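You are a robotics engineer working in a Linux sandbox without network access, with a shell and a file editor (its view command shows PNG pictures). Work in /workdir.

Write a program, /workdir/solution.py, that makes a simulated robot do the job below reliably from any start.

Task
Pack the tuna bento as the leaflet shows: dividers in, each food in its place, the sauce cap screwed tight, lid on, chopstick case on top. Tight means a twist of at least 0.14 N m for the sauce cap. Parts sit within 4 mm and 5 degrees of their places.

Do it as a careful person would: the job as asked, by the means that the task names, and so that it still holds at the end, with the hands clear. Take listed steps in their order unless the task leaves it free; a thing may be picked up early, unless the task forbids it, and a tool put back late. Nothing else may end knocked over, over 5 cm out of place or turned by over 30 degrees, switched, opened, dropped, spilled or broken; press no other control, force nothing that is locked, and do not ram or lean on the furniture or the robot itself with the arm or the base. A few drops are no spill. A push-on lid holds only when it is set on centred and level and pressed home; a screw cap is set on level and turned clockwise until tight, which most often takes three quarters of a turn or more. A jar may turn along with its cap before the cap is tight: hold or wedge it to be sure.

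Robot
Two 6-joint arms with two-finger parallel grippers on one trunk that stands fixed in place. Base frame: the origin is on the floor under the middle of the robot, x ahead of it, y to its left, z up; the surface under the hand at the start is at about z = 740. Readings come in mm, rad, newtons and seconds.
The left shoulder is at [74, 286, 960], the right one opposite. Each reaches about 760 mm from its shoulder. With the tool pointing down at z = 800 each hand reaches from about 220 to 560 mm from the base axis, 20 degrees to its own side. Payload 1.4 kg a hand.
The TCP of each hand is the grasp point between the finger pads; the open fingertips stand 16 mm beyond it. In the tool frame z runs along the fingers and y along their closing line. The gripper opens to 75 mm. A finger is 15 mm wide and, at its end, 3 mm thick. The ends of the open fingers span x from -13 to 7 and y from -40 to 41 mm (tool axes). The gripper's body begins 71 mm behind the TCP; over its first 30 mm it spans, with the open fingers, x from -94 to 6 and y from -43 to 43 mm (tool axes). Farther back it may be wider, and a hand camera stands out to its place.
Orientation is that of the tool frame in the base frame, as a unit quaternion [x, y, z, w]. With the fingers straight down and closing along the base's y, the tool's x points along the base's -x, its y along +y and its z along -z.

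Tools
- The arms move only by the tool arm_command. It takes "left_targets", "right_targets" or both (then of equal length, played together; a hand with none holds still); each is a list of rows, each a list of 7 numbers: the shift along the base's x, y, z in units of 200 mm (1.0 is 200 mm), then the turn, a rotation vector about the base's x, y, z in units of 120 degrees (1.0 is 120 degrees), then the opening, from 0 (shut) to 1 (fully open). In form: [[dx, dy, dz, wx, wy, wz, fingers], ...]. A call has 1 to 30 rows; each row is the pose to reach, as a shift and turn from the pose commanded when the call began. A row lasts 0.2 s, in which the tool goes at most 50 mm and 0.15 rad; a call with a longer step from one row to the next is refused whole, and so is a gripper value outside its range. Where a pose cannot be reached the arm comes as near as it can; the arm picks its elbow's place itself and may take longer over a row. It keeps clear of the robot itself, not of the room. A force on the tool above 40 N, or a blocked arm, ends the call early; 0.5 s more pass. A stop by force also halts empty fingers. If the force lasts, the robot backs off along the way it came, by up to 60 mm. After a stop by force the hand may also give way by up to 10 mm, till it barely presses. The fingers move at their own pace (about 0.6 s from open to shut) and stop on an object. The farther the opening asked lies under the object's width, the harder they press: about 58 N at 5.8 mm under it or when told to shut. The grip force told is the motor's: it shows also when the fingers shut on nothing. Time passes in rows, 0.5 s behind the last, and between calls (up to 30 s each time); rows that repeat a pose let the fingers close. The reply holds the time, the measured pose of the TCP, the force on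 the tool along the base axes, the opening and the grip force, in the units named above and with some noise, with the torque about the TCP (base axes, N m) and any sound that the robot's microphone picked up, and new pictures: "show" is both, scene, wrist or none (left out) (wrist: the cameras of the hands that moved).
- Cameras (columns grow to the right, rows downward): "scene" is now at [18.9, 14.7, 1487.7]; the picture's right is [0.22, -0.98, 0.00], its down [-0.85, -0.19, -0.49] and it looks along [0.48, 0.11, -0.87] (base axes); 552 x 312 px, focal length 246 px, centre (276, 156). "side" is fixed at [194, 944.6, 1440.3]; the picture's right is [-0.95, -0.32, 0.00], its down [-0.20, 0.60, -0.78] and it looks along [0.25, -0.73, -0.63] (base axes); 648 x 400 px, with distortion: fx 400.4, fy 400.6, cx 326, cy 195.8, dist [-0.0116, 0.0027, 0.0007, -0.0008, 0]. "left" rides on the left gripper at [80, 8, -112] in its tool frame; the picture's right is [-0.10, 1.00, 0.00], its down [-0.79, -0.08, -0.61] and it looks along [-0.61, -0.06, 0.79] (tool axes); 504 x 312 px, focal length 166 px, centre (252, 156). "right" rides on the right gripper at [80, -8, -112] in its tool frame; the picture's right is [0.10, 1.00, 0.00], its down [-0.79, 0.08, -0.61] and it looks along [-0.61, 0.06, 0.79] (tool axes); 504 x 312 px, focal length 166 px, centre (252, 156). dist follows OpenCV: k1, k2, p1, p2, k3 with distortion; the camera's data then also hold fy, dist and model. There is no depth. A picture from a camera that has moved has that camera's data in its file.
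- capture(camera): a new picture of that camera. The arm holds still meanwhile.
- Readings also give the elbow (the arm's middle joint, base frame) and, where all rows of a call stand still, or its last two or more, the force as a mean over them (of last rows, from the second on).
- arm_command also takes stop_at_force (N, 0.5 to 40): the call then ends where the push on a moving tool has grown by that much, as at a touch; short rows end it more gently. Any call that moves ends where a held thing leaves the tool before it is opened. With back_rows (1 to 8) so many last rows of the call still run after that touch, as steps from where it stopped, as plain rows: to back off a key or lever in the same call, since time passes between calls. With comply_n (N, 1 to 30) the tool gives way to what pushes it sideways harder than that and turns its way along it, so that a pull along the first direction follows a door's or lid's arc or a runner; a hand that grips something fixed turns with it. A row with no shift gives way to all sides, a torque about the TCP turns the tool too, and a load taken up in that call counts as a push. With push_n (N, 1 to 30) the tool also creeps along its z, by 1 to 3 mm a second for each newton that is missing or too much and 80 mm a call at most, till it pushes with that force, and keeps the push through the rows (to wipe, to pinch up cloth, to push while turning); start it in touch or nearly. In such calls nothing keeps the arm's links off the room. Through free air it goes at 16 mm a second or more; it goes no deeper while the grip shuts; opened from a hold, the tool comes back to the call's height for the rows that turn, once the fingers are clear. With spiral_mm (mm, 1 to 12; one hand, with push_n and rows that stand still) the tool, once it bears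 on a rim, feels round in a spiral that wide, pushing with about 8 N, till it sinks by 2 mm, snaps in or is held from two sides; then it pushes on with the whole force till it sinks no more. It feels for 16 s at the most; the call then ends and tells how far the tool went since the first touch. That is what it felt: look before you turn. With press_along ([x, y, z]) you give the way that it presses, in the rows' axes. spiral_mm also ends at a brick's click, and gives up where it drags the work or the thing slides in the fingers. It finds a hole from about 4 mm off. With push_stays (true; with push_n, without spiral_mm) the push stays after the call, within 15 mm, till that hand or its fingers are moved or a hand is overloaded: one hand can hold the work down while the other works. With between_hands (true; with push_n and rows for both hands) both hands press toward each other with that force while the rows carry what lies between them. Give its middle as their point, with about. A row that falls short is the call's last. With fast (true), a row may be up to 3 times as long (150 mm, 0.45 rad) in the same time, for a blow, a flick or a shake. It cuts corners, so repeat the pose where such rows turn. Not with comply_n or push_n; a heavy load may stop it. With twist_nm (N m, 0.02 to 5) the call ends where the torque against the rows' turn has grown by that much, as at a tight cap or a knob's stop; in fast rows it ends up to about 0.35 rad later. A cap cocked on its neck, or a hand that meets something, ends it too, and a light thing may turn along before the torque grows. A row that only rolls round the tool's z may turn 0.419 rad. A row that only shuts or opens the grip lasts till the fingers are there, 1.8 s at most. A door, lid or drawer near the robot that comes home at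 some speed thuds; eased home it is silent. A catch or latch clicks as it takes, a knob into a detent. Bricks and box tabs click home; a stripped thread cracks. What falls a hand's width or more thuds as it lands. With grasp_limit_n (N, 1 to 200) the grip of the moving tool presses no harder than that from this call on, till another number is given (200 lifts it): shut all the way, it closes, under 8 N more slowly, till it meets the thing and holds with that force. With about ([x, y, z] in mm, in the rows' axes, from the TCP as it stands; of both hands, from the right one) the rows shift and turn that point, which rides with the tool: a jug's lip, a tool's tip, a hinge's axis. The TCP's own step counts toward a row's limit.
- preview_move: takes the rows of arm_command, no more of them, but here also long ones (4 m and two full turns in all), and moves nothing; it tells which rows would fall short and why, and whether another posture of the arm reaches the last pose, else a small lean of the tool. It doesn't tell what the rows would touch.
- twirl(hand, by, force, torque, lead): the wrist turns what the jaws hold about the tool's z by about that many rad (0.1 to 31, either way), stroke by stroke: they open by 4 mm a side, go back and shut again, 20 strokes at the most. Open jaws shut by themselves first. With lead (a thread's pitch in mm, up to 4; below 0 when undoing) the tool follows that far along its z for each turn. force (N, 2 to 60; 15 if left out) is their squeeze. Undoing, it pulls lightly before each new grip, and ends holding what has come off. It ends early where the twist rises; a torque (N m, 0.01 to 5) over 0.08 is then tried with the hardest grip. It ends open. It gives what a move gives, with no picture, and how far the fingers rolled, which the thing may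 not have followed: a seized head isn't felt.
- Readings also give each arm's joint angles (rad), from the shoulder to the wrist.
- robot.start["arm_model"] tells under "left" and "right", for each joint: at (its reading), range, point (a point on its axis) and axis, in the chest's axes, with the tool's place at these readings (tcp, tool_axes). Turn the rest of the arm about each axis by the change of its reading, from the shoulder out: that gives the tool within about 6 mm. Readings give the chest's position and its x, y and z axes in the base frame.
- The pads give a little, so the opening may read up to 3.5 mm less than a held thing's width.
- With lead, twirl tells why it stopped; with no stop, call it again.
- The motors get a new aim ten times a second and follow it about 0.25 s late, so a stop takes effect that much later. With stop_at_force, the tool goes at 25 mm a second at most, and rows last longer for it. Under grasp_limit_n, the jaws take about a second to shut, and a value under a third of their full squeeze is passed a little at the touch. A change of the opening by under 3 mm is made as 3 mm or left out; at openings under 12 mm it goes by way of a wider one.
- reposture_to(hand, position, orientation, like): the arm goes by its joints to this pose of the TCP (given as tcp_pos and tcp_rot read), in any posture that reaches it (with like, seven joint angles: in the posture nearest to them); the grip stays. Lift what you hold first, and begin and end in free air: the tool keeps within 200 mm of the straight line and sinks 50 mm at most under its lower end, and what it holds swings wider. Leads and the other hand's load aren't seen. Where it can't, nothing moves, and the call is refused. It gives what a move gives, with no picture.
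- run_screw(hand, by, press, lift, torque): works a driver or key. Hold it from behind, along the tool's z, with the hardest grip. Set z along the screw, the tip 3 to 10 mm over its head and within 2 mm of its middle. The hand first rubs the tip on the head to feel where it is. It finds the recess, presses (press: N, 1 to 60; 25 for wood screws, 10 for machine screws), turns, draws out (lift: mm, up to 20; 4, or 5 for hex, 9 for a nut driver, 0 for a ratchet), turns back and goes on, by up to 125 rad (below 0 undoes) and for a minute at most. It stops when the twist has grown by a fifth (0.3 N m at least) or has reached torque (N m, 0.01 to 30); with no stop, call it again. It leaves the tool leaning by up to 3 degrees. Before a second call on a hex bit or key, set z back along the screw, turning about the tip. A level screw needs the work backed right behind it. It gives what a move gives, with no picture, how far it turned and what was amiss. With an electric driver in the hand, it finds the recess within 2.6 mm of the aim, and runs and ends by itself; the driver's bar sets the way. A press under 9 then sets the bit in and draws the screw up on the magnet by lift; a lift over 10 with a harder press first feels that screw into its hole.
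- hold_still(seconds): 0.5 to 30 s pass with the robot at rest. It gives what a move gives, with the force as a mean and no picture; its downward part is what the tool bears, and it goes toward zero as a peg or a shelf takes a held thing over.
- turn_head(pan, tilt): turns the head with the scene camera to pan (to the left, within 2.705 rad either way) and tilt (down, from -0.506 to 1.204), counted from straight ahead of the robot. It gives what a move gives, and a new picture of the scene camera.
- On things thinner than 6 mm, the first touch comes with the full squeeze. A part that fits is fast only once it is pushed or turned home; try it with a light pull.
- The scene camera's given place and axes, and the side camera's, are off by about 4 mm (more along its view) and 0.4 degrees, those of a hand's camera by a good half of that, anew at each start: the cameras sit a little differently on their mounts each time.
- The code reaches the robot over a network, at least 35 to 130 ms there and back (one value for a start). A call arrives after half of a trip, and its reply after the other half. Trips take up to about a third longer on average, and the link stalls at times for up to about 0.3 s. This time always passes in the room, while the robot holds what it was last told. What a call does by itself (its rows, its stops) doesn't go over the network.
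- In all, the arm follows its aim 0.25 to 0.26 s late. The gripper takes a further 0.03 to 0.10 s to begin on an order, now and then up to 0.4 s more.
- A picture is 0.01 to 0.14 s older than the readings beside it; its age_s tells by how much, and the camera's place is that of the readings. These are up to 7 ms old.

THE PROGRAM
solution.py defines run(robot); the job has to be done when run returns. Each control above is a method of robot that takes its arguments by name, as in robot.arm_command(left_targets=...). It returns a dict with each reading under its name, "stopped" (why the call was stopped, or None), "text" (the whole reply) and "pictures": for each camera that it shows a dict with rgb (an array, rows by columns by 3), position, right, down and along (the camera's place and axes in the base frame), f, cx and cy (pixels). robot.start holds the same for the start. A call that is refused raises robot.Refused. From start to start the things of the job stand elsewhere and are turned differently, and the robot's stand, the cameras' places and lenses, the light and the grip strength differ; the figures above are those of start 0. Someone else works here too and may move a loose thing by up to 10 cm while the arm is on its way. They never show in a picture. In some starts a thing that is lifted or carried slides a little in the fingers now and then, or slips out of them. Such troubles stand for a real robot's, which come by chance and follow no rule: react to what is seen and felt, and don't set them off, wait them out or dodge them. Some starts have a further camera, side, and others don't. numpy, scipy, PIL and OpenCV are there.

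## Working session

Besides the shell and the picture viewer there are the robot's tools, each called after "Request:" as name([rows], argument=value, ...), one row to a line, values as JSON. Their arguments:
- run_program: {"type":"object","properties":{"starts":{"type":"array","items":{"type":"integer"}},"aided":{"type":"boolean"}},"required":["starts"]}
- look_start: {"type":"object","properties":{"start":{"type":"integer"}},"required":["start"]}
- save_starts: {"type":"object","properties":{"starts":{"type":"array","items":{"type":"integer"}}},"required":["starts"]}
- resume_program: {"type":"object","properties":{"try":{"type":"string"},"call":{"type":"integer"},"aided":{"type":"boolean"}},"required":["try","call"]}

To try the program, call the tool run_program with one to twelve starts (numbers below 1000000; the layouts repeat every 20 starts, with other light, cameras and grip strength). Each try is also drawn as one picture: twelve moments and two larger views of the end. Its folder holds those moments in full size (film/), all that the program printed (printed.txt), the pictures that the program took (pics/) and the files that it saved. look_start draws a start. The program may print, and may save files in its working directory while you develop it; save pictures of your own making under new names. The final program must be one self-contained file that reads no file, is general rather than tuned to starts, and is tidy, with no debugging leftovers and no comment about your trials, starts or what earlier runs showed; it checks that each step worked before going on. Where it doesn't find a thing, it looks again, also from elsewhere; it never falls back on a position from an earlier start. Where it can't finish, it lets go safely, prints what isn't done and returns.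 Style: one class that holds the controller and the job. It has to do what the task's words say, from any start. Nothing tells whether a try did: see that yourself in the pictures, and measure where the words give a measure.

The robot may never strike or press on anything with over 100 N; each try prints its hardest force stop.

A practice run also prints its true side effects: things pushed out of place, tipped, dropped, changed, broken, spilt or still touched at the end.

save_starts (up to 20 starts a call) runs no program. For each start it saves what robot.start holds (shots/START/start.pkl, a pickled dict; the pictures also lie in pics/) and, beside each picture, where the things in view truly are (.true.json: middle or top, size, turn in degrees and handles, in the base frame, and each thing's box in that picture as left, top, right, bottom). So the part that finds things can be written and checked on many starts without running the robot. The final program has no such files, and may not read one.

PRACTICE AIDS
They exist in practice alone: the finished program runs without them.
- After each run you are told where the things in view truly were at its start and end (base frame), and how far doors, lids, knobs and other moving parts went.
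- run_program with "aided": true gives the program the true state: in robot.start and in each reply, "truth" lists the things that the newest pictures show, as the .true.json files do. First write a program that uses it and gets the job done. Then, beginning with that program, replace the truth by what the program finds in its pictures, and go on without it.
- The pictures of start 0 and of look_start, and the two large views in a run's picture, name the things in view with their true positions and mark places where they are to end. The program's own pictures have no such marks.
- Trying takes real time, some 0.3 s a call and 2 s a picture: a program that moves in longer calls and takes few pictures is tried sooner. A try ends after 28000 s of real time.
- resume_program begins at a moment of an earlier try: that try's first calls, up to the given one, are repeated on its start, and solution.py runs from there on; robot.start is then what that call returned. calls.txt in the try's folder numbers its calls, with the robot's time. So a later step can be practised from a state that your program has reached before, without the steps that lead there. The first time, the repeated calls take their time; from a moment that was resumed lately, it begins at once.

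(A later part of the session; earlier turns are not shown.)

```bash
cd /workdir; cat src/15_vision.py src/18_grips.py src/20_class.py src/25_track.py
```

```text
# ---------------------------------------------------------------- pictures

LEVELS = 44
CELL = 3.0
OPPONENT = np.array([[0.7, -0.7, 0], [0.4, 0.4, -0.8], [0.23, 0.23, 0.23]], np.float32)


def colour_features(rgb):
    total = rgb.sum(-1) + 30
    return 100 * np.stack([np.log(total / 480), (rgb[..., 0] - rgb[..., 1]) / total,
                           (rgb[..., 1] - rgb[..., 2]) / total], -1)


def colour_table():
    """For each material and colour bin: from 1 (looks like it) to -1 (looks like something else)."""
    level = (np.arange(LEVELS) + 0.5)**2 * 400 / LEVELS**2
    features = colour_features(np.c_[tuple(grid(level, level, level))])
    fits = []
    for values in COLOURS.values():
        mean, spread, (ya, yb, ab) = np.reshape(values, (3, 3))
        cov = np.outer(spread, spread) * [[1, ya, yb], [ya, 1, ab], [yb, ab, 1]] + np.diag([0, 0.4, 0.4])
        away = features - mean
        fits.append(-4 * np.log1p((away @ inv(cov) * away).sum(1) / 5) - np.log(np.linalg.det(cov)) / 2)
    fits = np.array(fits)
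    rivals = [np.delete(fits, k, 0).max(0).clip(-13) for k in range(len(fits))]
    table = np.clip((fits - rivals + 1.2) / 2.5, -1, 1).astype(np.float32)
    glossy = [table[[MATERIALS.index(name) for name in names]].max(0) for names in GLOSSY.values()]
    red, dark, glare = glossy[0], glossy[-2], np.minimum(glossy[-1], 0.1)
    return np.r_[table, glossy, [np.maximum(dark, glare), 0.6 * dark.clip(0), np.maximum(red, glare)]]


LIKENESS = colour_table()


def board_balance(pixels):
    """Gains that give the board its usual hue, from pixels most of which show it; None if they are too few."""
    pixels = pixels[(pixels[:, 1] > 50) & (pixels[:, 0] < 252)] + 1.0
    hue = pixels / pixels[:, 1:2] / [1.105, 1, 0.765]
    hue = hue[(abs(hue[:, 0] - 1) < 0.2) & (abs(hue[:, 2] - 1) < 0.25)]
    if len(hue) < 150:
        return None
    return 1 / np.median(hue[hue[:, 0] < np.quantile(hue[:, 0], 0.25) + 0.04], 0)


def make_view(picture):
    pose = shift(*picture['position'])
    pose[:3, :3] = Rotation.from_matrix(np.c_[picture['right'], picture['down'], picture['along']]).as_matrix()
    return SimpleNamespace(pose=pose, hand=None, f=picture['f'], centre=np.array([picture['cx'], picture['cy']]) - 0.5,
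                           bins=picture['rgb'].reshape(-1, 3), free=np.ones(picture['rgb'].shape[:2], np.uint8))


def develop(view, rgb, gains):
    """Evens out light and colour cast, and sorts the pixels into colour bins."""
    rgb = rgb.astype(np.float32) * (gains * 105 / rgb.mean()).astype(np.float32)
    level = np.minimum(np.sqrt(cv2.GaussianBlur(rgb, (0, 0), 0.5) / 400) * LEVELS, LEVELS - 1).astype(np.int32)
    view.bins = level.reshape(-1, 3) @ np.array([LEVELS**2, LEVELS, 1], np.int32)
    view.colour = cv2.GaussianBlur(rgb @ OPPONENT.T, (0, 0), 0.6)


def project(view, points):
    """Pixels of points given in the camera's frame."""
    return points[..., :2] / np.maximum(points[..., 2:], 1) * view.f + view.centre


def look_up(view, pixels):
    """Colour bins at these pixels, and whether the pixels show the room rather than the hand."""
    rows, columns = view.free.shape
    u, v = np.moveaxis((pixels + 0.5).astype(np.int32), -1, 0)
    inside = (u > 0) & (u < columns - 1) & (v > 0) & (v < rows - 1)
    index = np.where(inside, v * columns + u, 0)
    return view.bins[index], inside & (view.free.ravel()[index] > 0)


def mask_hand(view, opening):
    """Marks the pixels that the view's own fingers and gripper cover."""
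    to_camera = inv(CAMERA_MOUNT[view.hand])
    parts = [finger[(finger[:, 2] <= top) & (finger[:, 2] >= top - 30)]
             for finger in finger_points(opening, 6) for top in (16, -2, -26, -44)]
    for part in parts + [np.c_[tuple(grid([-94, 8], [-48, 48], [-69, -101]))]]:
        hull = cv2.convexHull(project(view, carry(to_camera, part)).round().astype(np.int32))
        cv2.fillConvexPoly(view.free, hull, 0)
        cv2.polylines(view.free, [hull], True, 0, 7)


def hidden(eye, points, blocks):
    """Which points lie behind one of the blocks, which are (inverse poses, half sizes)."""
    into, half = blocks
    if not len(half):
        return np.zeros(len(points), bool)
    start = carry(into, eye[None])
    ray = carry(into, points) - start + 1e-9
    enter, leave = (-np.sign(ray) * half[:, None] - start) / ray, (np.sign(ray) * half[:, None] - start) / ray
    enter, leave = enter.max(-1), leave.min(-1)
    return ((enter < leave) & (enter > 0) & (enter < 1 - 2.5 / norm(ray, axis=-1))).any(0)


def agreement(view, shape, poses, blocks):
    """How many pixels speak for each pose less those against it, and how many pixels the shape covers in view.

    poses and blocks are in the camera's frame; what is hidden is judged at the first pose.
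    """
    points = carry(poses[0], shape.points)
    keep = (shape.normal[shape.face] @ poses[0, :3, :3].T * unit(points)).sum(1) < 0.45
    keep[keep] = ~hidden(np.zeros(3), points[keep], blocks)
    if shape.lined:
        keep &= ~hidden(inv(poses[0])[:3, 3], shape.points, (shift(*-shape.boxes[:, 0].T), shape.boxes[:, 1] - 1))
    poses, face = poses.astype(np.float32), shape.face[keep]
    points = carry(poses, shape.points[keep].astype(np.float32))
    normals = shape.normal[face].astype(np.float32) @ np.swapaxes(poses[:, :3, :3], 1, 2)
    bins, seen = look_up(view, project(view, points))
    cover = np.maximum(-np.einsum('pnk,pnk->pn', normals, points), 0) / np.maximum(points[..., 2], 30)**3
    cover = cover * (seen & (points[..., 2] > 30)) * shape.patch * view.f**2
    return (cover * LIKENESS[shape.material[face], bins]).sum(1), cover.sum(1)


def search(view, shape, pose, cov, blocks, rng, rounds=5, count=160):
    """The pose near this one (camera frame; cov in the shape's own) that the colours speak for most.

    Returns the pose, the agreeing area in square mm and the share of the visible area that agrees.
    """
    def rate(steps):
        return np.array(agreement(view, shape, pose @ twist(steps), blocks)) * (max(pose[2, 3], 30) / view.f)**2

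    size = 4 * np.prod(np.sort(shape.half)[1:])
    root = np.linalg.cholesky(cov + 1e-10 * np.eye(6))
    mean, spread = np.zeros(6), 1.3 * np.eye(6)
    for _ in range(rounds):
        draws = np.vstack([mean, mean + rng.standard_normal((count, 6)) @ spread.T])
        merit = 40 * rate(draws @ root.T)[0] / size - (draws**2).sum(1) / 2
        best = draws[np.argsort(-merit)[:count // 10]]
        mean = np.average(best, 0, np.linspace(1, 0.1, len(best)))
        spread = np.linalg.cholesky(np.cov(best.T) + 0.1 * spread @ spread.T)
    area, cover = rate((root @ mean)[None])[:, 0]
    return pose @ twist(root @ mean), area, area / max(cover, 0.15 * size)


def edge_points(view, shape, pose, blocks):
    """Points along the edges that show at this pose, their normals in the picture, and the faces on either side."""
    facing = ((inv(pose)[:3, 3] - shape.middle) * shape.normal).sum(1) > 0
    sides = np.where(facing[shape.sides[:, :1]], shape.sides, shape.sides[:, ::-1])
    crease = facing[sides[:, 1]] | shape.lined
    shows = facing[sides[:, 0]] & (~crease | (np.diff(shape.material[sides])[:, 0] != 0))
    length = np.cumsum(norm(shape.ends[:, 1] - shape.ends[:, 0], axis=1) * shows)
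    count = int(np.clip(length[-1] / 2, 2, 240))
    along = (np.arange(count) + 0.5) / count * length[-1]
    edge = np.searchsorted(length, along)
    tangent = unit(shape.ends[edge, 1] - shape.ends[edge, 0])
    points = shape.ends[edge, 1] - tangent * (length[edge] - along)[:, None]
    seen = carry(pose, points)
    pixels = project(view, seen)
    normal = unit(project(view, carry(pose, points + tangent)) - pixels)[:, ::-1] * [1, -1]
    inward = project(view, carry(pose, points + unit(shape.middle[sides[edge, 0]] - points))) - pixels
    normal *= -np.sign((inward * normal).sum(1, keepdims=True))
    keep = look_up(view, pixels)[1] & (seen[:, 2] > 30) & ~hidden(np.zeros(3), seen, blocks)
    return points[keep], pixels[keep], normal[keep], shape.material[sides[edge[keep]]], crease[edge[keep]]


def find_edges(view, shape, pixels, normal, materials, crease, reach):
    """Offset of the picture's edge along each normal, and its weight.

    The materials' likeness tells roughly where the edge is; the steepest change of colour tells exactly.
    """
    steps = np.arange(-reach - 3, reach + 3.01, 0.5)
    line = (pixels[:, None] + normal[:, None] * steps[:, None]).astype(np.float32)
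    bins, seen = look_up(view, line)
    belongs = np.where(crease[:, None], (LIKENESS[materials[:, :1], bins] - LIKENESS[materials[:, 1:], bins]) / 2,
                       LIKENESS[np.unique(shape.material)[:, None, None], bins].max(0))
    drop = sum(belongs[:, 6 - k:len(steps) - 6 - k] - belongs[:, 6 + k:len(steps) - 6 + k] for k in (1, 2, 3, 4)) / 8
    rows = np.arange(len(pixels))[:, None]
    rough = (drop * (1 - 0.3 * (steps[6:-6] / reach)**2)).argmax(1)[:, None] + 6
    colour = cv2.remap(view.colour, line[..., 0], line[..., 1], cv2.INTER_CUBIC, borderMode=cv2.BORDER_REPLICATE)
    near = colour[rows, rough + np.arange(-6, 7)]
    profile = (near * unit(near[:, 2:5].sum(1) - near[:, 8:11].sum(1))[:, None]).sum(-1)
    slope = profile[:, :-4] - profile[:, 4:]
    peak = slope[:, 1:-1].argmax(1)[:, None] + 1
    before, top, after = slope[rows, peak + [-1, 0, 1]].T
    offset = steps[rough + peak - 4][:, 0] + (before - after) / 4 / np.minimum(before - 2 * top + after, -1e-3)
    good = (top > 4) & (top >= np.maximum(before, after)) & seen[rows, rough + [-3, 3]].all(1)
    good &= drop[rows, rough - 6][:, 0] > 0.25
    return np.where(good, offset, 0), good / (0.3 + 5 / np.maximum(top, 1))**2


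def fit_edges(view, shape, pose, cov, blocks, reaches=(4, 3, 2, 2)):
    """Fits the shape's edges, starting from a pose (camera frame) that is known within cov.

    Returns the pose that the edges alone ask for, its information matrix and the share of edge points found.
    A seventh unknown takes up how much blur widens the outline.
    """
    prior = np.zeros((7, 7))
    prior[:6, :6], prior[6, 6] = inv(cov + 1e-8 * np.eye(6)), 1 / 0.45**2
    state = np.zeros(7)
    for reach in reaches:
        now = pose @ twist(state[:6])
        points, pixels, normal, materials, crease = edge_points(view, shape, now, blocks)
        if len(points) < 12:
            return pose, np.zeros((6, 6)), 0.0
        offset, weight = find_edges(view, shape, pixels, normal, materials, crease, reach)
        seen = carry(now, points)
        pull = np.c_[normal, -(normal * seen[:, :2]).sum(1) / seen[:, 2]] * view.f / seen[:, 2:] @ now[:3, :3]
        slopes = np.c_[pull, np.cross(points, pull), ~crease | shape.lined]
        wanted = offset + slopes[:, :6] @ state[:6]
        for _ in range(4):
            miss = wanted - slopes @ state
            weighted = slopes.T * weight * min(1, 60 / len(points)) / (1 + (miss / (0.25 * reach))**2)
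            info, force = weighted @ slopes, weighted @ wanted
            state = np.linalg.solve(info + prior, force)
    share = np.mean((weight > 0) & (abs(wanted - slopes @ state) < 0.9))
    blur = info[:6, 6] / (info[6, 6] + prior[6, 6])
    info, force = info[:6, :6] - np.outer(blur, info[6, :6]), force[:6] - blur * force[6]
    return pose @ twist(np.linalg.solve(info + 1e-3 * prior[:6, :6], force + 1e-3 * prior[:6, :6] @ state[:6])), \
        info, share


# ---------------------------------------------------------------- grips and places

HOVER = 55.0
FINE = np.array([1.0, 1.0, 1.5, 0.02, 0.02, 0.02])
PITCHES = np.array([-45, -35, -25, -16, -8, 0, 8, 16, 25, 33, 40, 45, 48]) * DEG
# Where things are taken if not across their middle: x, y, z, the hand's heading, width, depth of the tips, cost.
HANDLES = {
    'box': [(0, y, 20, heading, 4.6, 16, 0) for y in (-85.8, 85.8) for heading in (0, 180)]
    + [(x, y, 20, heading, 4.6, 16, 0.8) for x in (-121.5, 121.5) for y in (-25, 25) for heading in (90, 270)],
    'long divider': [(34, 0, 13, 180, 5, 16, 0), (-34, 0, 13, 0, 5, 16, 0)],
    'short divider': [(x, 0, 13, heading, 5, 16, 0.5 * ((x > 0) == (heading == 0)))
                      for x in (-24, 24) for heading in (0, 180)],
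    'lid': [(0, 0, 5, heading, 33, 3.5, 0) for heading in (0, 180)]
    + [(0, y, 5, heading, 3.6, 3.5, 3) for y in (-14.7, 14.7) for heading in (0, 180)],
    'case': [(x, 0, 0, heading, 22, depth, cost) for heading in (0, 180)
             for x, depth, cost in ((0, 4.5, 0), (0, -4.5, 1.2), (-60, 4.5, 0.8), (60, 4.5, 0.8))],
    'closed pot': [(0, 0, 12, heading, 38.8, 3.5, 0) for heading in range(0, 360, 15)],
}
SQUEEZE = {'box': 58, 'long divider': 58, 'short divider': 58, 'lid': 30, 'case': 25, 'pot': 15, 'cap': 30,
           'closed pot': 30}
SOFT_SQUEEZE = 4
# The leaflet's places: x to the right and y to the back for someone who faces the gold fan, and the turn.
PLACES = {'long divider': [(0, 0, 0)], 'short divider': [(-40.2, 0, 90), (40.2, 0, 90)],
          'tuna': [(-24.5, 43, 0), (24.5, 43, 0), (0, 43, 0)], 'omelette': [(64, 43, 0), (98, 43, 0)],
          'rice ball': [(-99, 43, 0), (-63, 43, 0)], 'ginger cup': [(18.75, -43, 0)], 'bean cup': [(-18.75, -43, 0)],
          'roll': [(-99, -43, 0), (-63, -43, 0)], 'pot': [(81, -43, 0)]}
LID_PLACE, CASE_PLACE = shift(z=32.5), shift(z=40.5)
# The left arm's joint angles at which it shows the pot to the right hand, and the twist that it gives the cap.
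SHOWING, TIGHT = np.array([-0.35, 0.52, 1.7, 0.15, -0.55, 0]), 0.2


def resting_frame(shape, pose):
    """The turn, in a thing's own frame, whose z is the axis that points most nearly up."""
    up = pose[2, :3]
    if abs(up[2]) > norm(up[:2]):
        return turn(1, np.pi * (up[2] < 0))
    heading = np.arctan2(up[1], up[0])
    return turn(2, np.round(heading / (np.pi / 2)) * np.pi / 2 if shape.period else heading) @ turn(1, np.pi / 2)


def handles(kind, pose):
    """Where a thing that lies like this can be taken: poses in its frame whose y is the closing line, and for
    each the width, the depth of the fingertips, the cost, and how far along and up the grip may be shifted."""
    shape = SHAPES[kind]
    rest = resting_frame(shape, pose) if shape.small else np.eye(4)
    half = abs(rest[:3, :3].T) @ shape.half if shape.period else np.roll(shape.half, int(abs(rest[2, 2]) < 0.5))
    circular = not shape.period and abs(rest[2, 2]) > 0.5
    if kind in HANDLES and (shape.period or circular):
        rows = [row + (0, 0) for row in HANDLES[kind]]
    else:
        deepest = max(half[2] - 4.5, 3)
        rows = [(0, 0, 0, heading, 2 * half[int(heading % 180 == 0)], depth, 0.1 * (deepest - depth),
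                 max(half[int(heading % 180 > 0)] - 9, 0) * (not circular), 0.3 * half[2])
                for heading in range(0, 360, 15 if circular else 90) for depth in {deepest, 3, 0.5}]
    x, y, z, heading, *figures = np.array(rows).T
    return rest @ shift(x, y, z) @ turn(2, heading * DEG), np.array(figures).T


def grip_poses(anchors, figures, draws):
< truncated lines 273-293 >
..._LEVER = np.array([400, 450, 450, 250, 180, 120])
JOINT_JOLT = np.array([2, 5, 5, 4, 2.5, 2.5]) / 1e3
JOINT_CHOICES = np.c_[tuple(grid(*[[0, 1]] * 6))][1:]


class BentoPacker:
    def __init__(self, robot):
        self.robot = robot
        self.rng = np.random.default_rng(0)
        self.arms = {hand: SimpleNamespace(q=None, goal=None, command=None, slack=np.zeros(6), width=75.0,
                                           opening=75.0, margin=45, hold=0, sliding=None, lifted=None, errors=ERROR_MEAN.copy(),
                                           rows=np.arange(36) + 36 * k)
                     for k, hand in enumerate(SIDE)}
        self.things = [SimpleNamespace(kind=kind, shape=SHAPES[kind], pose=None, holder=None, doubtful=False,
                                       tumbled=False, place=None, heading=np.zeros(3),
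                                       rows=np.arange(6) + 72 + 6 * k)
                       for k, kind in enumerate(KINDS)]
        self.box, self.lid, self.case, *self.dividers = self.things[:6]
        self.pot, self.cap = self.things[-2:]
        self.cov = np.diag(np.r_[ERROR_SPREAD, ERROR_SPREAD, np.zeros(6 * len(KINDS))]**2)
        self.gains, self.fixtures, self.floors, self.board, self.leaflet = {}, [], [], None, None
        self.front, self.examined = np.eye(4), None
        self.take_readings(robot.start)

    # ------------------------------------------------------------ moving the arms

    def take_readings(self, reply):
        for hand, arm in self.arms.items():
            angles, side = reply[hand + '_joint angles'], SIDE[hand]
            tool = forward(hand, [-side * angles[0], angles[1], angles[3], angles[4],
                                  side * (angles[5] - np.pi / 2), side * angles[6]])
            tool[:3, 3] = reply[hand + '_tcp_pos']
            self.joints_moved(arm, inverse(hand, tool))
            arm.width = reply[hand + '_width']
        return reply

    def joints_moved(self, arm, q):
        """Follows the joints' play; the wandering part of the errors is forgotten with the way covered."""
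        if arm.q is not None:
            moved = np.sign(q - arm.q) * np.maximum(abs(q - arm.q) - 0.0015, 0)
            arm.slack = np.clip(arm.slack + moved / 0.003, -1, 1)
            kept, rows = np.exp(-norm(moved) / 0.6 - 0.2 * np.minimum(abs(moved) / 0.01, 1)), arm.rows[WANDER]
            arm.errors[WANDER] *= kept
            self.cov[rows] *= kept[:, None]
            self.cov[:, rows] *= kept
            self.cov[rows, rows] += (1 - kept**2) * ERROR_SPREAD[WANDER]**2
        arm.q = q
        if arm.command is None:
            arm.goal = q

    def tool(self, hand):
        arm = self.arms[hand]
        return true_tool(hand, arm.q, arm.slack, arm.errors)

    def joints_for(self, hand, tools):
        """The readings at which the tool truly has these poses, coming from where the arm is."""
        arm, q = self.arms[hand], inverse(hand, tools)
        for _ in range(3):
            slack = np.clip(arm.slack + (q - arm.q) / 0.006, -1, 1)
            q = inverse(hand, forward(hand, q) @ inv(true_tool(hand, q, slack, arm.errors)) @ tools)
        return q

    def regain_command(self, hand):
        """Rows count from the commanded pose, which is unknown at the start and after a stop: set it anew."""
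        arm = self.arms[hand]
        q = np.clip(arm.q, JOINT_LOW, JOINT_HIGH)
        tool = forward(hand, q)
        arm.command, arm.goal = q, q
        try:
            self.take_readings(self.robot.reposture_to(hand=hand, position=tool[:3, 3].tolist(),
                                                       orientation=Rotation.from_matrix(tool[:3, :3]).as_quat().tolist()))
        except self.robot.Refused:
            arm.command = arm.q

    def play(self, hand, commands, opening=None, **options):
        """Runs the arm through these joint commands; returns the last reply, or None if it was stopped."""
        arm = self.arms[hand]
        if arm.command is None:
            self.regain_command(hand)
        arm.opening = arm.opening if opening is None else float(np.clip(opening, 0, 75))
        dense = [arm.command]
        for q in commands:
            step = untwist(inv(forward(hand, dense[-1])) @ forward(hand, q))
            count = int(max(norm(step[:3]) / 44, norm(step[3:]) / 0.135, abs(q - dense[-1]).max() / 0.15)) + 1
            dense += list(np.linspace(dense[-1], q, count + 1)[1:])
        for first in range(1, len(dense), 30):
            start, tools = forward(hand, arm.command), forward(hand, dense[first:first + 30])
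            rows = np.c_[(tools - start)[:, :3, 3] / 200, untwist(tools @ inv(start))[:, 3:] / (120 * DEG),
                         np.full(len(tools), arm.opening / 75)]
            reply = self.take_readings(self.robot.arm_command(**{hand + '_targets': rows.tolist()}, **options))
            arm.command = dense[first + len(tools) - 1]
            if reply['stopped'] or 'push_n' in options or any('out of reach' in key for key in reply):
                for each in self.arms.values():
                    each.command, each.goal = None, each.q
                reply = None
                break
        self.check_hold(hand)
        return reply

    def check_hold(self, hand):
        arm, thing = self.arms[hand], self.held(hand)
        if thing is not None and arm.width < arm.hold:
            pose = self.where(thing)
            self.assume(thing, shift(z=BOARD_Z + thing.shape.half[2] - pose[2, 3]) @ pose, np.eye(6))
            thing.doubtful = thing.tumbled = True
            raise RuntimeError(f'the {thing.kind} slipped out of the fingers')

    def follow(self, hand, path, opening=None, rest=2, **options):
        """Follows a path of readings, each joint led by as much as friction holds it back."""
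        arm = self.arms[hand]
        if arm.command is None:
            self.regain_command(hand)
        path = np.vstack([arm.goal, path])
        lag = friction_lag(hand, path)
        lead, commands = np.clip((arm.command - arm.goal) / lag[0], -1, 1), []
        for k in range(1, len(path)):
            lead = np.clip(lead + (path[k] - path[k - 1]) / 0.004, -1, 1)
            commands.append(path[k] + lead * lag[k])
        arm.goal = path[-1]
        return self.play(hand, commands + commands[-1:] * rest, opening, **options)

    def sweep(self, hand, way, pace):
        """A path by the joints through these angles, which slows down towards each of them."""
        path = [self.arms[hand].goal]
        for goal in way:
            start = path[-1]
            step = untwist(inv(forward(hand, start)) @ forward(hand, goal))
            count = max(norm(step[:3]) / 34, norm(step[3:]) / 0.11, abs(goal - start).max() / 0.11) / pace
            if count > 0.05:
                share = np.r_[np.linspace(0, 1 - 0.4 / max(count, 1), int(count) + 2)[1:], 1]
                path += list(start + share[:, None] * (goal - start))
        return path[1:] + path[-1:]

    def miss(self, hand, target):
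        return untwist(inv(self.tool(hand)) @ target)

    def settle(self, hand, target, tolerance, tries=6):
        """Works the tool up to this pose against the joints' friction, moving as few joints as will do."""
        arm, tolerance = self.arms[hand], np.array(tolerance)
        for _ in range(tries):
            miss = self.miss(hand, target) / tolerance
            if arm.command is None or abs(miss).max() < 1:
                break
            slopes = (untwist(inv(forward(hand, arm.q)) @ forward(hand, arm.q + 1e-5 * np.eye(6))) / tolerance).T * 1e5
            some = slopes * JOINT_CHOICES[:, None]
            ways = np.linalg.solve(np.swapaxes(some, 1, 2) @ some + 400 * np.eye(6), (miss @ some)[..., None])[..., 0]
            jolt = JOINT_CHOICES @ (norm(slopes, axis=0) * JOINT_JOLT)**2
            way = ways[np.argmin(((ways @ slopes.T - miss)**2).sum(1) + 0.4 * jolt)]
            sign = np.sign(way)
            lead = np.maximum(friction_lag(hand, arm.q) + arm.errors[12:18] * (1 - sign * arm.slack) + abs(way),
                              sign * (arm.command - arm.q) + np.maximum(0.002, 0.6 * abs(way)))
            self.play(hand, [np.where(sign, arm.q + sign * lead, arm.command)] * 3)
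        arm.goal = arm.q

    # ------------------------------------------------------------ seeing

    def view_of(self, camera, picture):
        view = make_view(picture)
        if camera in self.arms:
            arm = self.arms[camera]
            self.joints_moved(arm, inverse(camera, view.pose @ inv(CAMERA_MOUNT[camera])))
            view.hand, view.q, view.slack = camera, arm.q, arm.slack
            mask_hand(view, arm.width)
        spots = np.c_[tuple(grid(np.linspace(-0.9, 0.9, 30), np.linspace(-0.95, 0.95, 70), [1]))] * BOARD_HALF
        board = shift(470, 80, BOARD_Z - 5) if self.board is None else self.board
        pixels, seen = look_up(view, project(view, carry(inv(self.camera(view)) @ board, spots)))
        balance = board_balance(pixels[seen])
        if balance is not None:
            self.gains.setdefault(camera, []).append(balance)
        develop(view, picture['rgb'], np.median(self.gains.get(camera, [np.ones(3)])[-9:], 0))
        return view

    def picture(self, camera):
        return self.view_of(camera, self.robot.capture(camera=camera)['pictures'][camera])

    def camera(self, view):
        if view.hand is None:
            return view.pose
        errors = self.arms[view.hand].errors
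        return true_tool(view.hand, view.q, view.slack, errors) @ true_mount(view.hand, errors)

    def frame(self, holder):
        """A thing's pose is kept in the frame of what holds it: a hand, the box, or None for the room."""
        return np.eye(4) if holder is None else self.where(self.box) if holder == 'box' else self.tool(holder)

    def where(self, thing):
        return self.frame(thing.holder) @ thing.pose

    def known(self, without=()):
        return [thing for thing in self.things if thing.pose is not None and all(thing is not x for x in without)]

    def blocks(self, frame=np.eye(4), without=()):
        """The boxes that stand for all known things but these, in this frame."""
        known = self.known(without)
        into = [shift(*-thing.shape.boxes[:, 0].T) @ inv(self.where(thing)) @ frame for thing in known]
        return (np.concatenate(into + [np.zeros((0, 4, 4))]),
                np.concatenate([thing.shape.boxes[:, 1] for thing in known] + [np.zeros((0, 3))]))

    def spread(self, thing, pose, sideways, up, tilt, yaw):
        """Covariance in a thing's own frame, from spreads along and about the room's axes."""
        yaw = yaw if thing.shape.period or tilt_of(pose) > 1 else 0
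        axes = np.kron(np.eye(2), pose[:3, :3])
        return axes.T @ np.diag(np.square([sideways, sideways, up, tilt, tilt, yaw])) @ axes

    def assume(self, thing, pose, cov, holder=None):
        """Starts a thing's estimate afresh from its pose in the room."""
        thing.pose, thing.holder = inv(self.frame(holder)) @ pose, holder
        self.cov[thing.rows], self.cov[:, thing.rows] = 0, 0
        self.cov[np.ix_(thing.rows, thing.rows)] = cov

    def loosen(self, thing, sideways, up=0.0, tilt=0.0, yaw=0.0):
        self.cov[np.ix_(thing.rows, thing.rows)] += self.spread(thing, self.where(thing), sideways, up, tilt, yaw)

    def expect(self, view, thing, change=np.zeros(84)):
        """The thing's pose in the camera's frame, and its slopes by the arms' errors, the box's pose and its own."""
        changes = change + np.vstack([np.zeros(84), 1e-5 * np.eye(84)])
        errors = {hand: arm.errors + changes[:, arm.rows] for hand, arm in self.arms.items()}
        camera = true_tool(view.hand, view.q, view.slack, errors[view.hand]) @ true_mount(view.hand, errors[view.hand])
        frame = np.eye(4)
        if thing.holder == 'box':
            frame = self.where(self.box) @ twist(changes[:, self.box.rows])
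        elif thing.holder:
            arm = self.arms[thing.holder]
            frame = true_tool(thing.holder, arm.q, arm.slack, errors[thing.holder])
        poses = inv(camera) @ frame @ thing.pose @ twist(changes[:, 78:])
        return poses[0], untwist(inv(poses[0]) @ poses[1:]).T / 1e-5

    def fuse(self, view, thing, seen, info, limit):
        """Kalman update with a pose seen by a hand's camera; refused if it surprises by more than limit."""
        rows = np.r_[:78, thing.rows]
        noise = np.diag(np.square([0.15] * 3 + [0.2 / thing.shape.half.max()] * 3))
        change = np.zeros(len(self.cov))
        for _ in range(3):
            expected, slopes = self.expect(view, thing, change[rows])
            news = untwist(inv(expected) @ seen) + slopes @ change[rows]
            shared = self.cov[:, rows] @ slopes.T
            trust = np.linalg.solve(np.eye(6) + info @ (1.01 * slopes @ shared[rows] + noise), info)
            change = shared @ trust @ news
        if news @ trust @ news > limit:
            return False
        self.cov -= shared @ trust @ shared.T
        self.cov = (self.cov + self.cov.T) / 2
        for arm in self.arms.values():
            arm.errors = arm.errors + change[arm.rows]
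        for other in self.known():
            other.pose = other.pose @ twist(change[other.rows])
        return True

    def observe(self, view, thing, limit=35):
        """Looks for the thing where it is expected and takes in what the view shows; False if it isn't there."""
        rows = np.r_[:78, thing.rows]
        pose, slopes = self.expect(view, thing)
        cov = slopes @ self.cov[np.ix_(rows, rows)] @ slopes.T
        blocks = self.blocks(self.camera(view), [thing])
        if thing.holder == view.hand and self.arms[view.hand].width > 18:
            view = SimpleNamespace(**{**vars(view), 'free': np.ones_like(view.free)})
        blur = np.sqrt(np.trace(cov[:3, :3]) + np.trace(cov[3:, 3:]) * thing.shape.half.max()**2)
        start, _, share = search(view, thing.shape, pose, cov, blocks, self.rng, int(np.clip(2 * np.log(blur), 0, 7)))
        if blur > 8:
            cov = cov * (8 / blur)**2 + np.diag(np.square([1.5] * 3 + [0.015] * 3))
        seen, info, found = fit_edges(view, thing.shape, start, 4 * cov, blocks,
                                      (3, 2, 2) if thing.shape.small or blur < 4 else (8, 5, 3, 2, 2))
        self.stats = share, found, start, seen
        there = share > 0.2 and found > 0.3 or found > 0.55 and not thing.shape.small
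        return there and self.fuse(view, thing, seen, info, limit)

    def shown(self, view, thing):
        """The share of the thing's outline that ought to show in the view."""
        camera = self.camera(view)
        points = carry(inv(camera) @ self.where(thing), corner_points(thing.shape) * [1, 1, 0] + [0, 0, thing.shape.half[2]])
        free = look_up(view, project(view, points))[1] & (points[:, 2] > 30)
        return np.mean(free & ~hidden(np.zeros(3), points, self.blocks(camera, [thing])))
```

```bash
cd /workdir; tail -22 src/18_grips.py; head -8 src/20_class.py; cat src/16_room.py src/17_match.py src/27_find.py
```

```text
                 max(half[int(heading % 180 > 0)] - 9, 0) * (not circular), 0.3 * half[2])
                for heading in range(0, 360, 15 if circular else 90) for depth in {deepest, 3, 0.5}]
    x, y, z, heading, *figures = np.array(rows).T
    return rest @ shift(x, y, z) @ turn(2, heading * DEG), np.array(figures).T


def grip_poses(anchors, figures, draws):
    """The tool's poses for grips at these handles, the same once the pads have set the thing straight between
    them, and their costs.  A draw is pitch, skew, incline and the shares of the shifts along and up."""
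    (_, depth, cost, along, rise), (pitch, skew, incline, *shares) = figures.T, draws.T
    along, rise = along * shares[0], rise * shares[1]
    anchors, hand = anchors @ shift(along, 0, rise), turn(1, pitch) @ FLIP @ shift(2.5, 0, depth - 16)
    return (anchors @ turn(2, skew) @ turn(0, incline) @ hand, anchors @ turn(0, incline / 2 * (rise > 0)) @ hand,
            cost + 1.2 * abs(pitch) + 4 * abs(skew) + 4 * abs(incline) + 0.06 * abs(along) + 0.15 * rise)


def backed(tools, distance):
    """The tool's poses drawn upward by this distance, in the plane of its fingers."""
    way = unit([0, 0, 1] - tools[..., :3, 1] * tools[..., 2:3, 1]) * np.asarray(distance)[..., None]
    return shift(*np.moveaxis(way, -1, 0)) @ tools


# ---------------------------------------------------------------- the controller and the job

KINDS = (['box', 'lid', 'case', 'long divider'] + ['short divider'] * 2 + ['tuna'] * 3 + ['omelette'] * 2
         + ['rice ball'] * 2 + ['ginger cup', 'bean cup'] + ['roll'] * 2 + ['pot', 'cap'])
PARKED = {'left': np.array([1.25, -0.15, 1.5, 1.4, 0, 0]), 'right': np.array([-0.15, -0.4, 1.3, 1.4, 0, 0])}
JOINT_LEVER = np.array([400, 450, 450, 250, 180, 120])
JOINT_JOLT = np.array([2, 5, 5, 4, 2.5, 2.5]) / 1e3
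JOINT_CHOICES = np.c_[tuple(grid(*[[0, 1]] * 6))][1:]
# ---------------------------------------------------------------- distances

def distances(points, solids):
    """Distance of each point from the nearest solid (pose, half sizes, corner radius), up to 60 mm."""
    flat = points.reshape(-1, 3).astype(np.float32)
    least, low, high = np.full(len(flat), 60.0), flat.min(0, initial=1e4), flat.max(0, initial=-1e4)
    for pose, half, corner in solids:
        middle, extent = pose[:3, 3], abs(pose[:3, :3]) @ half + 60
        if (middle - extent < high).all() and (middle + extent > low).all():
            near = np.flatnonzero(abs(flat[:, 2] - middle[2]) < extent[2])
            near = near[(abs(flat[near, :2] - middle[:2]) < extent[:2]).all(1)]
            x, y, z = (abs((flat[near] - middle) @ pose[:3, :3]) - half + [corner, corner, 0]).T
            side = np.hypot(x.clip(0), y.clip(0)) + np.minimum(np.maximum(x, y), 0) - corner
            gap = np.hypot(side.clip(0), z.clip(0)) + np.minimum(np.maximum(side, z), 0)
            least[near] = np.minimum(least[near], gap)
    return least.reshape(points.shape[:-1])


def hand_points(opening, step=5):
    """Balls (x, y, z, radius) that stand for the hand, in the tool's frame."""
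    fingers = finger_points(opening, step).reshape(-1, 3)
    return np.r_[np.c_[fingers, np.zeros(len(fingers))], np.c_[BODY_POINTS, np.full(len(BODY_POINTS), 8)]]


def opened(balls, openings):
    """The points of a shut hand's balls, with the fingers moved to each of these openings."""
    sides = np.repeat([1, -1, 0], [(len(balls) - len(BODY_POINTS)) // 2] * 2 + [len(BODY_POINTS)])
    return balls[:, :3] + sides[:, None] * [0, 0.5, 0] * openings[..., None, None]


def corner_points(shape, step=12):
    """Points along the edges of the shape's bulk."""
    x, y, z = shape.half
    if not shape.period:
        angle, height = grid(np.arange(16) * np.pi / 8, [-z, z])
        return np.c_[x * np.cos(angle), x * np.sin(angle), height]
    points = np.c_[tuple(grid(*(np.linspace(-1, 1, int(2 * half / step) + 2) for half in shape.half)))]
    return points[(abs(points) == 1).sum(1) >= 2] * shape.half


def straight(start, goal, step, slow=True):
    """Poses along a straight way, at most step mm apart, closer together towards the end."""
    way = untwist(inv(start) @ goal)
    count = max(norm(way[:3]) / step, norm(way[3:]) * 250 / step, 1)
    share = np.linspace(0, 1, int(count) + 2)[1:]
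    return start @ twist((share * (1.6 - 0.6 * share) if slow else share)[:, None] * way)


def covered(view, blocks):
    """A copy of the view in which these blocks (camera frame) count as not seen."""
    rows, columns = view.free.shape
    v, u = grid(np.arange(2, rows, 4), np.arange(2, columns, 4))
    behind = hidden(np.zeros(3), 2e3 * np.c_[(np.c_[u, v] - view.centre) / view.f, np.ones(len(u))], blocks)
    behind = cv2.resize(behind.reshape(rows // 4, -1).astype(np.uint8), (columns, rows))
    return SimpleNamespace(**{**vars(view), 'free': view.free * (1 - behind)})


def resting_turns(kind, tumbled):
    """The ways in which a thing may lie, upright first, each with the height of its middle.

    Things that look alike from above and below, or from all sides, have fewer ways that can be told apart.
    """
    shape = SHAPES[kind]
    x, y, z = shape.half
    ways = [(np.eye(4), z)]
    if shape.small and kind not in ('rice ball', 'cap'):
        ways += [(turn(1, np.pi / 2), x)] + [(turn(1, np.pi), z)] * (tumbled and kind not in ('roll', 'omelette'))
    if kind.endswith('divider') and tumbled:
        ways += [(turn(0, np.pi / 2), y)]
    return ways


def outline_share(view, shape, pose, blocks):
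    """The share of the shape's edges that the picture shows at this pose (camera frame)."""
    _, pixels, normal, materials, crease = edge_points(view, shape, pose, blocks)
    if len(pixels) < 8:
        return 0.0
    return np.mean(find_edges(view, shape, pixels, normal, materials, crease, 2)[1] > 0)


def matches(sights, shape, rest, ground, count):
    """Places and yaws at which the shape's top, turned by `rest`, matches the pictures best.

    ground is a grid of points, CELL apart, at the height of that top.
    """
    cells, points = ground.shape[:2], ground.reshape(-1, 3).astype(np.float32)
    upward = (shape.normal[shape.face] @ rest[2, :3]).clip(0)
    materials = np.unique(shape.material[shape.face[upward > 0.3]])
    maps, weights = np.zeros((len(materials), len(points)), np.float32), 1e-4
    for view, to_camera, _ in sights:
        seen = carry(to_camera.astype(np.float32), points)
        bins, free = look_up(view, project(view, seen))
        weight = free * (seen[:, 2] > 30) * (view.f / norm(seen, axis=1))**2 * (unit(seen) @ to_camera[:3, 2])**4
        maps, weights = maps + LIKENESS[materials[:, None], bins] * weight, weights + weight
    maps = ((maps - 1e-4) / weights).astype(np.float32).reshape(-1, *cells)
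    maps -= np.array([cv2.GaussianBlur(each, (0, 0), 30 / CELL) for each in maps])
    reach = int(norm(shape.half) / CELL) + 1
    span = shape.period if rest[2, 2]**2 > 0.5 else 2 * np.pi
    best, best_yaw = np.full(cells, -np.inf), np.zeros(cells)
    for yaw in np.arange(0, span + 1e-3, min(0.5, 6 / shape.half.max())):
        spots = (carry(turn(2, yaw) @ rest, shape.points)[:, :2] / CELL).round().astype(int) + reach
        score = 0
        for material, likeness in zip(materials, maps):
            kernel = np.zeros((2 * reach + 1,) * 2, np.float32)
            np.add.at(kernel, tuple(spots.T), upward * (shape.material[shape.face] == material) * shape.patch)
            score = score + cv2.filter2D(likeness, -1, kernel, borderType=cv2.BORDER_CONSTANT)
        best_yaw[score > best], best = yaw, np.maximum(best, score)
    found = []
    while len(found) < count and best.max() > 0:
        cell = np.unravel_index(best.argmax(), cells)
        found.append(shift(*ground[cell][:2]) @ turn(2, best_yaw[cell]) @ rest)
        best[norm(ground - ground[cell], axis=2) < 24] = 0
    return found


    # ------------------------------------------------------------ finding

    def in_box(self, point):
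        return (self.box.pose is not None and self.box.holder is None
                and (abs((inv(self.box.pose) @ [*point[:2], self.box.pose[2, 3], 1])[:2]) < self.box.shape.half[:2]).all())

    def beyond_board(self, points):
        """How far these points lie outside the board's edge."""
        local = (points[..., :2] - self.board[:2, 3]) @ self.board[:2, :2]
        return (abs(local) - BOARD_HALF[:2]).max(-1)

    def resting(self, thing, pose, height):
        """The ways in which the thing may rest at about this place and turn: poses, each with its covariance."""
        sideways, yaw = 4 + thing.shape.half.max() / 30, min(0.2, 5 / thing.shape.half.max())
        at = lambda level: shift(z=level + height - pose[2, 3]) @ pose
        flat = lambda level, up, tilt: (at(level), self.spread(thing, pose, sideways, up, tilt, yaw))
        if self.board is None:
            return [flat(BOARD_Z, 3, 0.025)]
        if thing is not self.box and self.in_box(pose[:3, 3]):
            floor = self.box.pose[2, 3] + FLOOR_Z
            return [flat(floor, 1, 0.01), flat(floor + 6, 5, 0.3), flat(floor + 24, 8, 0.3)]
        beyond = self.beyond_board(pose[:3, 3])
        if not thing.shape.small:
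            corners = self.beyond_board(carry(pose, corner_points(thing.shape, 50)))
            if corners.max() < 0 or corners.min() > 10:
                return [flat(BOARD_Z if beyond < 0 else TABLE_Z, 0.5, 0.003)]
            return [flat(BOARD_Z - 1 if beyond < 0 else TABLE_Z + 3, 2, 0.025)]
        ways = [flat(BOARD_Z, 1, 0.01)] * bool(beyond < 14) + [flat(TABLE_Z, 1, 0.01)] * bool(beyond > 0)
        if -8 < beyond < 30:
            outward = unit(self.beyond_board(pose[:3, 3] + np.eye(3)) - beyond)
            leaning = at(TABLE_Z + 5)
            leaning[:3, :3] = Rotation.from_rotvec(0.35 * np.cross([0, 0, 1], outward)).as_matrix() @ pose[:3, :3]
            axis = np.r_[0, 0, 0, np.cross([0, 0, 1], outward) @ leaning[:3, :3]]
            ways.append((leaning, self.spread(thing, leaning, sideways, 1.5, 0.04, yaw) + np.outer(axis, axis) * 0.12**2))
        return ways

    def rated(self, sights, thing, pose, cov):
        """The best pose near this one, with how much the views that show it best speak for it."""
        def clarity(view, to_camera, _):
            points = carry(to_camera @ pose, thing.shape.points[::8])
            return np.mean(look_up(view, project(view, points))[1] * (points[:, 2] > 30))**3 / norm(points.mean(0))

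        fits, weights = [], np.array([clarity(*sight) for sight in sights])
        for k in np.argsort(-weights)[:min(3, (weights > 0.3 * weights.max()).sum())]:
            view, to_camera, blocks = sights[k]
            seen, area, share = search(view, thing.shape, to_camera @ pose, cov, blocks, self.rng)
            fits.append((weights[k], area, share, outline_share(view, thing.shape, seen, blocks), inv(to_camera) @ seen))
        if not fits:
            return SimpleNamespace(share=0)
        weights, *figures, poses = (np.array(column) for column in zip(*fits))
        area, share, outline = np.average(figures, 1, weights)
        pose = poses[np.argmax(weights * figures[2] * figures[1])]
        return SimpleNamespace(kind=thing.kind, pose=pose, cov=cov, share=share, outline=outline,
                               merit=area * share * outline * (0.8 if tilt_of(pose) > 1 else 1))

    def candidates(self, views, thing, region, count):
        """Where in the region (least x and y, greatest x and y) a thing of this kind may be, the likeliest first."""
        sights, found = [], []
        ground = np.stack(np.meshgrid(np.arange(*region[::2], CELL), np.arange(*region[1::2], CELL), BOARD_Z,
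                                      indexing='ij'), -1)[:, :, 0]
        if thing.shape.small:
            ground[..., 2] += (TABLE_Z - BOARD_Z) * (self.beyond_board(ground) / 20).clip(0, 1)
        for view in views:
            camera = self.camera(view)
            into, half = blocks = self.blocks(camera, [thing])
            mask = (half[:, :2].min(1) < 50) | (not thing.shape.small)
            into, half = into[mask], half[mask]
            if self.leaflet:
                into, half = np.r_[into, [inv(self.leaflet[0]) @ camera]], np.r_[half, [self.leaflet[1]]]
            sights.append((covered(view, (into, half)), inv(camera), blocks))
        for way, (rest, height) in enumerate(resting_turns(thing.kind, thing.tumbled)):
            top = ground + [0, 0, 2 * height - 4 if thing.shape.small else height]
            for match in matches(sights, thing.shape, rest, top, count):
                if not way or thing.tumbled or self.beyond_board(match[:3, 3]) > 0:
                    found += [self.rated(sights, thing, *each) for each in self.resting(thing, match, height)]
        return sorted([each for each in found if each.share > 0.2 and each.outline > 0.3], key=lambda each: -each.merit)

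    def identify(self, views, things, region):
        """Gives these things the free places that suit them best in the views; returns those that got none."""
        missing, found = list(things), []
        for thing in missing:
            if thing.pose is not None:
                thing.heading = self.where(thing)[:3, 0]
            thing.pose, thing.holder = None, None
        for kind in sorted({thing.kind for thing in missing}):
            alike = [thing for thing in missing if thing.kind == kind]
            found += self.candidates(views, alike[0], region, len(alike) + 3)
        for each in sorted(found, key=lambda each: -each.merit):
            thing = next((thing for thing in missing if thing.kind == each.kind), None)
            if thing is not None:
                core = carry(each.pose, corner_points(thing.shape) * 0.5)
                if distances(core, self.solids(room=False)).min() > 0:
                    inside = thing is not self.box and self.in_box(each.pose[:3, 3])
                    flip = turn(2, thing.shape.period * (each.pose[:3, 0] @ thing.heading < 0))
                    axes = np.kron(np.eye(2), flip[:3, :3])
                    self.assume(thing, each.pose @ flip, axes.T @ each.cov @ axes, 'box' if inside else None)
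                    self.noted(thing, each, found)
                    missing = [other for other in missing if other is not thing]
        return missing

    def noted(self, thing, each, found):
        pass

    def look_over(self, hand, points, heights, count):
        """Pictures that show these points from near by and from several sides."""
        self.use(hand)
        arm, views = self.arms[hand], []
        tools, shows = self.outlooks(hand, points, heights)
        eyes = (tools @ CAMERA_MOUNT[hand])[:, :3, 3]
        rays, q = points - eyes[:, None], self.joints_for(hand, tools)
        worth = shows * np.minimum(160 / norm(rays, axis=2), 1) * (-4 * unit(rays)[..., 2] - 2.5).clip(0, 1)
        rays = unit(rays)
        for _ in range(3 * count):
            gain = lambda some: worth[some].sum(1) * (1 - 0.08 * abs(q[some] - arm.q).max(1))
            best = np.argsort(-gain(np.arange(len(q))))[:40]
            if len(views) == count or not worth[best].any():
                break
            blocks = self.blocks(without=[thing for thing in self.things if thing.shape.small])
            clear = self.clearance(tools[best], self.bulk(hand, 75)) > arm.margin
            worth[best] *= clear[:, None] * ~np.array([hidden(eye, points, blocks) for eye in eyes[best]])
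            best = best[np.argmax(gain(best))]
            if worth[best].any() and self.travel(hand, q[best], 75):
                views.append(self.picture(hand))
                self.take_bearings(views[-1])
                worth *= np.where(worth[best] > 0, 0.6 * (1 - (rays * rays[best]).sum(2).clip(0)**6), 1)
            worth[best] = 0
        return views

    def take_bearings(self, view):
        """Whatever large things the view shows keep the arm's errors known."""
        for thing in self.known():
            near = norm((self.where(thing) - self.camera(view))[:3, 3]) < (650 if thing is self.box else 330)
            if near and not (thing.shape.small or thing.doubtful or thing.holder) and self.shown(view, thing) > 0.5:
                self.observe(view, thing)

    def nearer_hand(self, point):
        return 'left' if point[1] > 0 else 'right'

    def look_for(self, thing, point, radius, count):
        """Looks for the thing within this radius of the point."""
        extent, low = (radius, 800) if thing.shape.small else (radius + 100, 890)
        spots = np.c_[tuple(grid(*(np.linspace(-0.7, 0.7, 4) * extent + point[k] for k in (0, 1)), [BOARD_Z + 25]))]
        views = self.look_over(self.nearer_hand(point), spots, (low, low + 60 + radius / 2), count)
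        if not views or self.identify(views, [thing], np.r_[point[:2] - radius, point[:2] + radius]):
            return False
        if thing.shape.small and -16 < self.beyond_board(self.where(thing)[:3, 3]) < 34:
            self.loosen(thing, 2, 3, 0.12)
        thing.doubtful, self.examined = not any([self.observe(view, thing) for view in views]), thing
        return not thing.doubtful

    def table_views(self, count):
        """Pictures of the whole working area, and that area's bounds."""
        x, y = self.board[:2, 3]
        region = np.array([x - 210, y - 560, x + 230, y + 680])
        spots = np.c_[tuple(grid(np.arange(*region[::2], 55), np.arange(*region[1::2], 55), [BOARD_Z + 15]))]
        sides = {'left': spots[:, 1] > y - 60, 'right': spots[:, 1] < y}
        return [view for hand in SIDE for view in self.look_over(hand, spots[sides[hand]], (900, 1010), count)], region

    def locate(self, thing, far=True):
        """Makes sure where a doubtful thing is: from near by, then round about, then all over the table."""
        if thing.holder in SIDE or thing.pose is not None and not thing.doubtful:
            return
        if thing.pose is not None:
            point = self.where(thing)[:3, 3]
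            if thing.shape.small and self.look_for(thing, point, 30, 2):
                return
            if not self.look_for(thing, point, 140, 3):
                thing.pose = None
            elif not thing.shape.small:
                return
        for _ in range(2):
            if thing.pose is None and far:
                views, region = self.table_views(5)
                self.identify(views, [thing], region)
            if thing.pose is not None and self.look_for(thing, self.where(thing)[:3, 3], 30, 2):
                return
            thing.pose = None
        raise RuntimeError(f'the {thing.kind} is not to be found')

    def survey(self):
        """Finds the box and the dividers' rack from the head, learns the arms' errors there, then finds the rest."""
        for hand in SIDE:
            self.park(hand)
        rack = SimpleNamespace(kind='rack', shape=SHAPES['rack'], tumbled=False)
        for pan, tilt in ((0.1, 1.05), (0.4, 0.95), (-0.2, 0.95), (0.1, 0.8)):
            views = [self.view_of('scene', self.robot.turn_head(pan=pan, tilt=tilt)['pictures']['scene'])]
            if not self.identify(views, [self.box], (200, -400, 800, 600)):
                racks = self.candidates(views, rack, (200, -400, 800, 600), 4)
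                if racks:
                    break
        else:
            raise RuntimeError('the box and the dividers are not to be found')
        slot = shift(*racks[0].pose[:2, 3], BOARD_Z + 17) @ turn(2, wrap(yaw_of(racks[0].pose) + np.pi / 2, np.pi))
        self.set_room(slot @ shift(38))
        pose = slot @ shift(38) @ turn(2, np.pi / 2)
        self.assume(self.dividers[0], pose, self.spread(self.dividers[0], pose, 9, 0.5, 0.004, 0.02))
        self.assume(self.box, *self.resting(self.box, self.box.pose, 27.5)[0])
        self.loosen(self.box, 3)
        for hand in SIDE:
            self.calibrate(hand)
            self.set_room(self.dividers[0].pose @ turn(2, -np.pi / 2))
            for divider, y in zip(self.dividers[1:], (38, 76)):
                pose = self.dividers[0].pose @ shift(y=y)
                self.assume(divider, pose, self.spread(divider, pose, 3, 0.5, 0.004, 0.015))
        views, region = self.table_views(5)
        self.identify(views, [self.lid, self.case], region)
        self.identify(views, [thing for thing in self.things if thing.shape.small], region)
        for thing in self.known([self.box] + self.dividers):
            thing.doubtful = self.beyond_board(thing.pose[:3, 3]) > -14
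```

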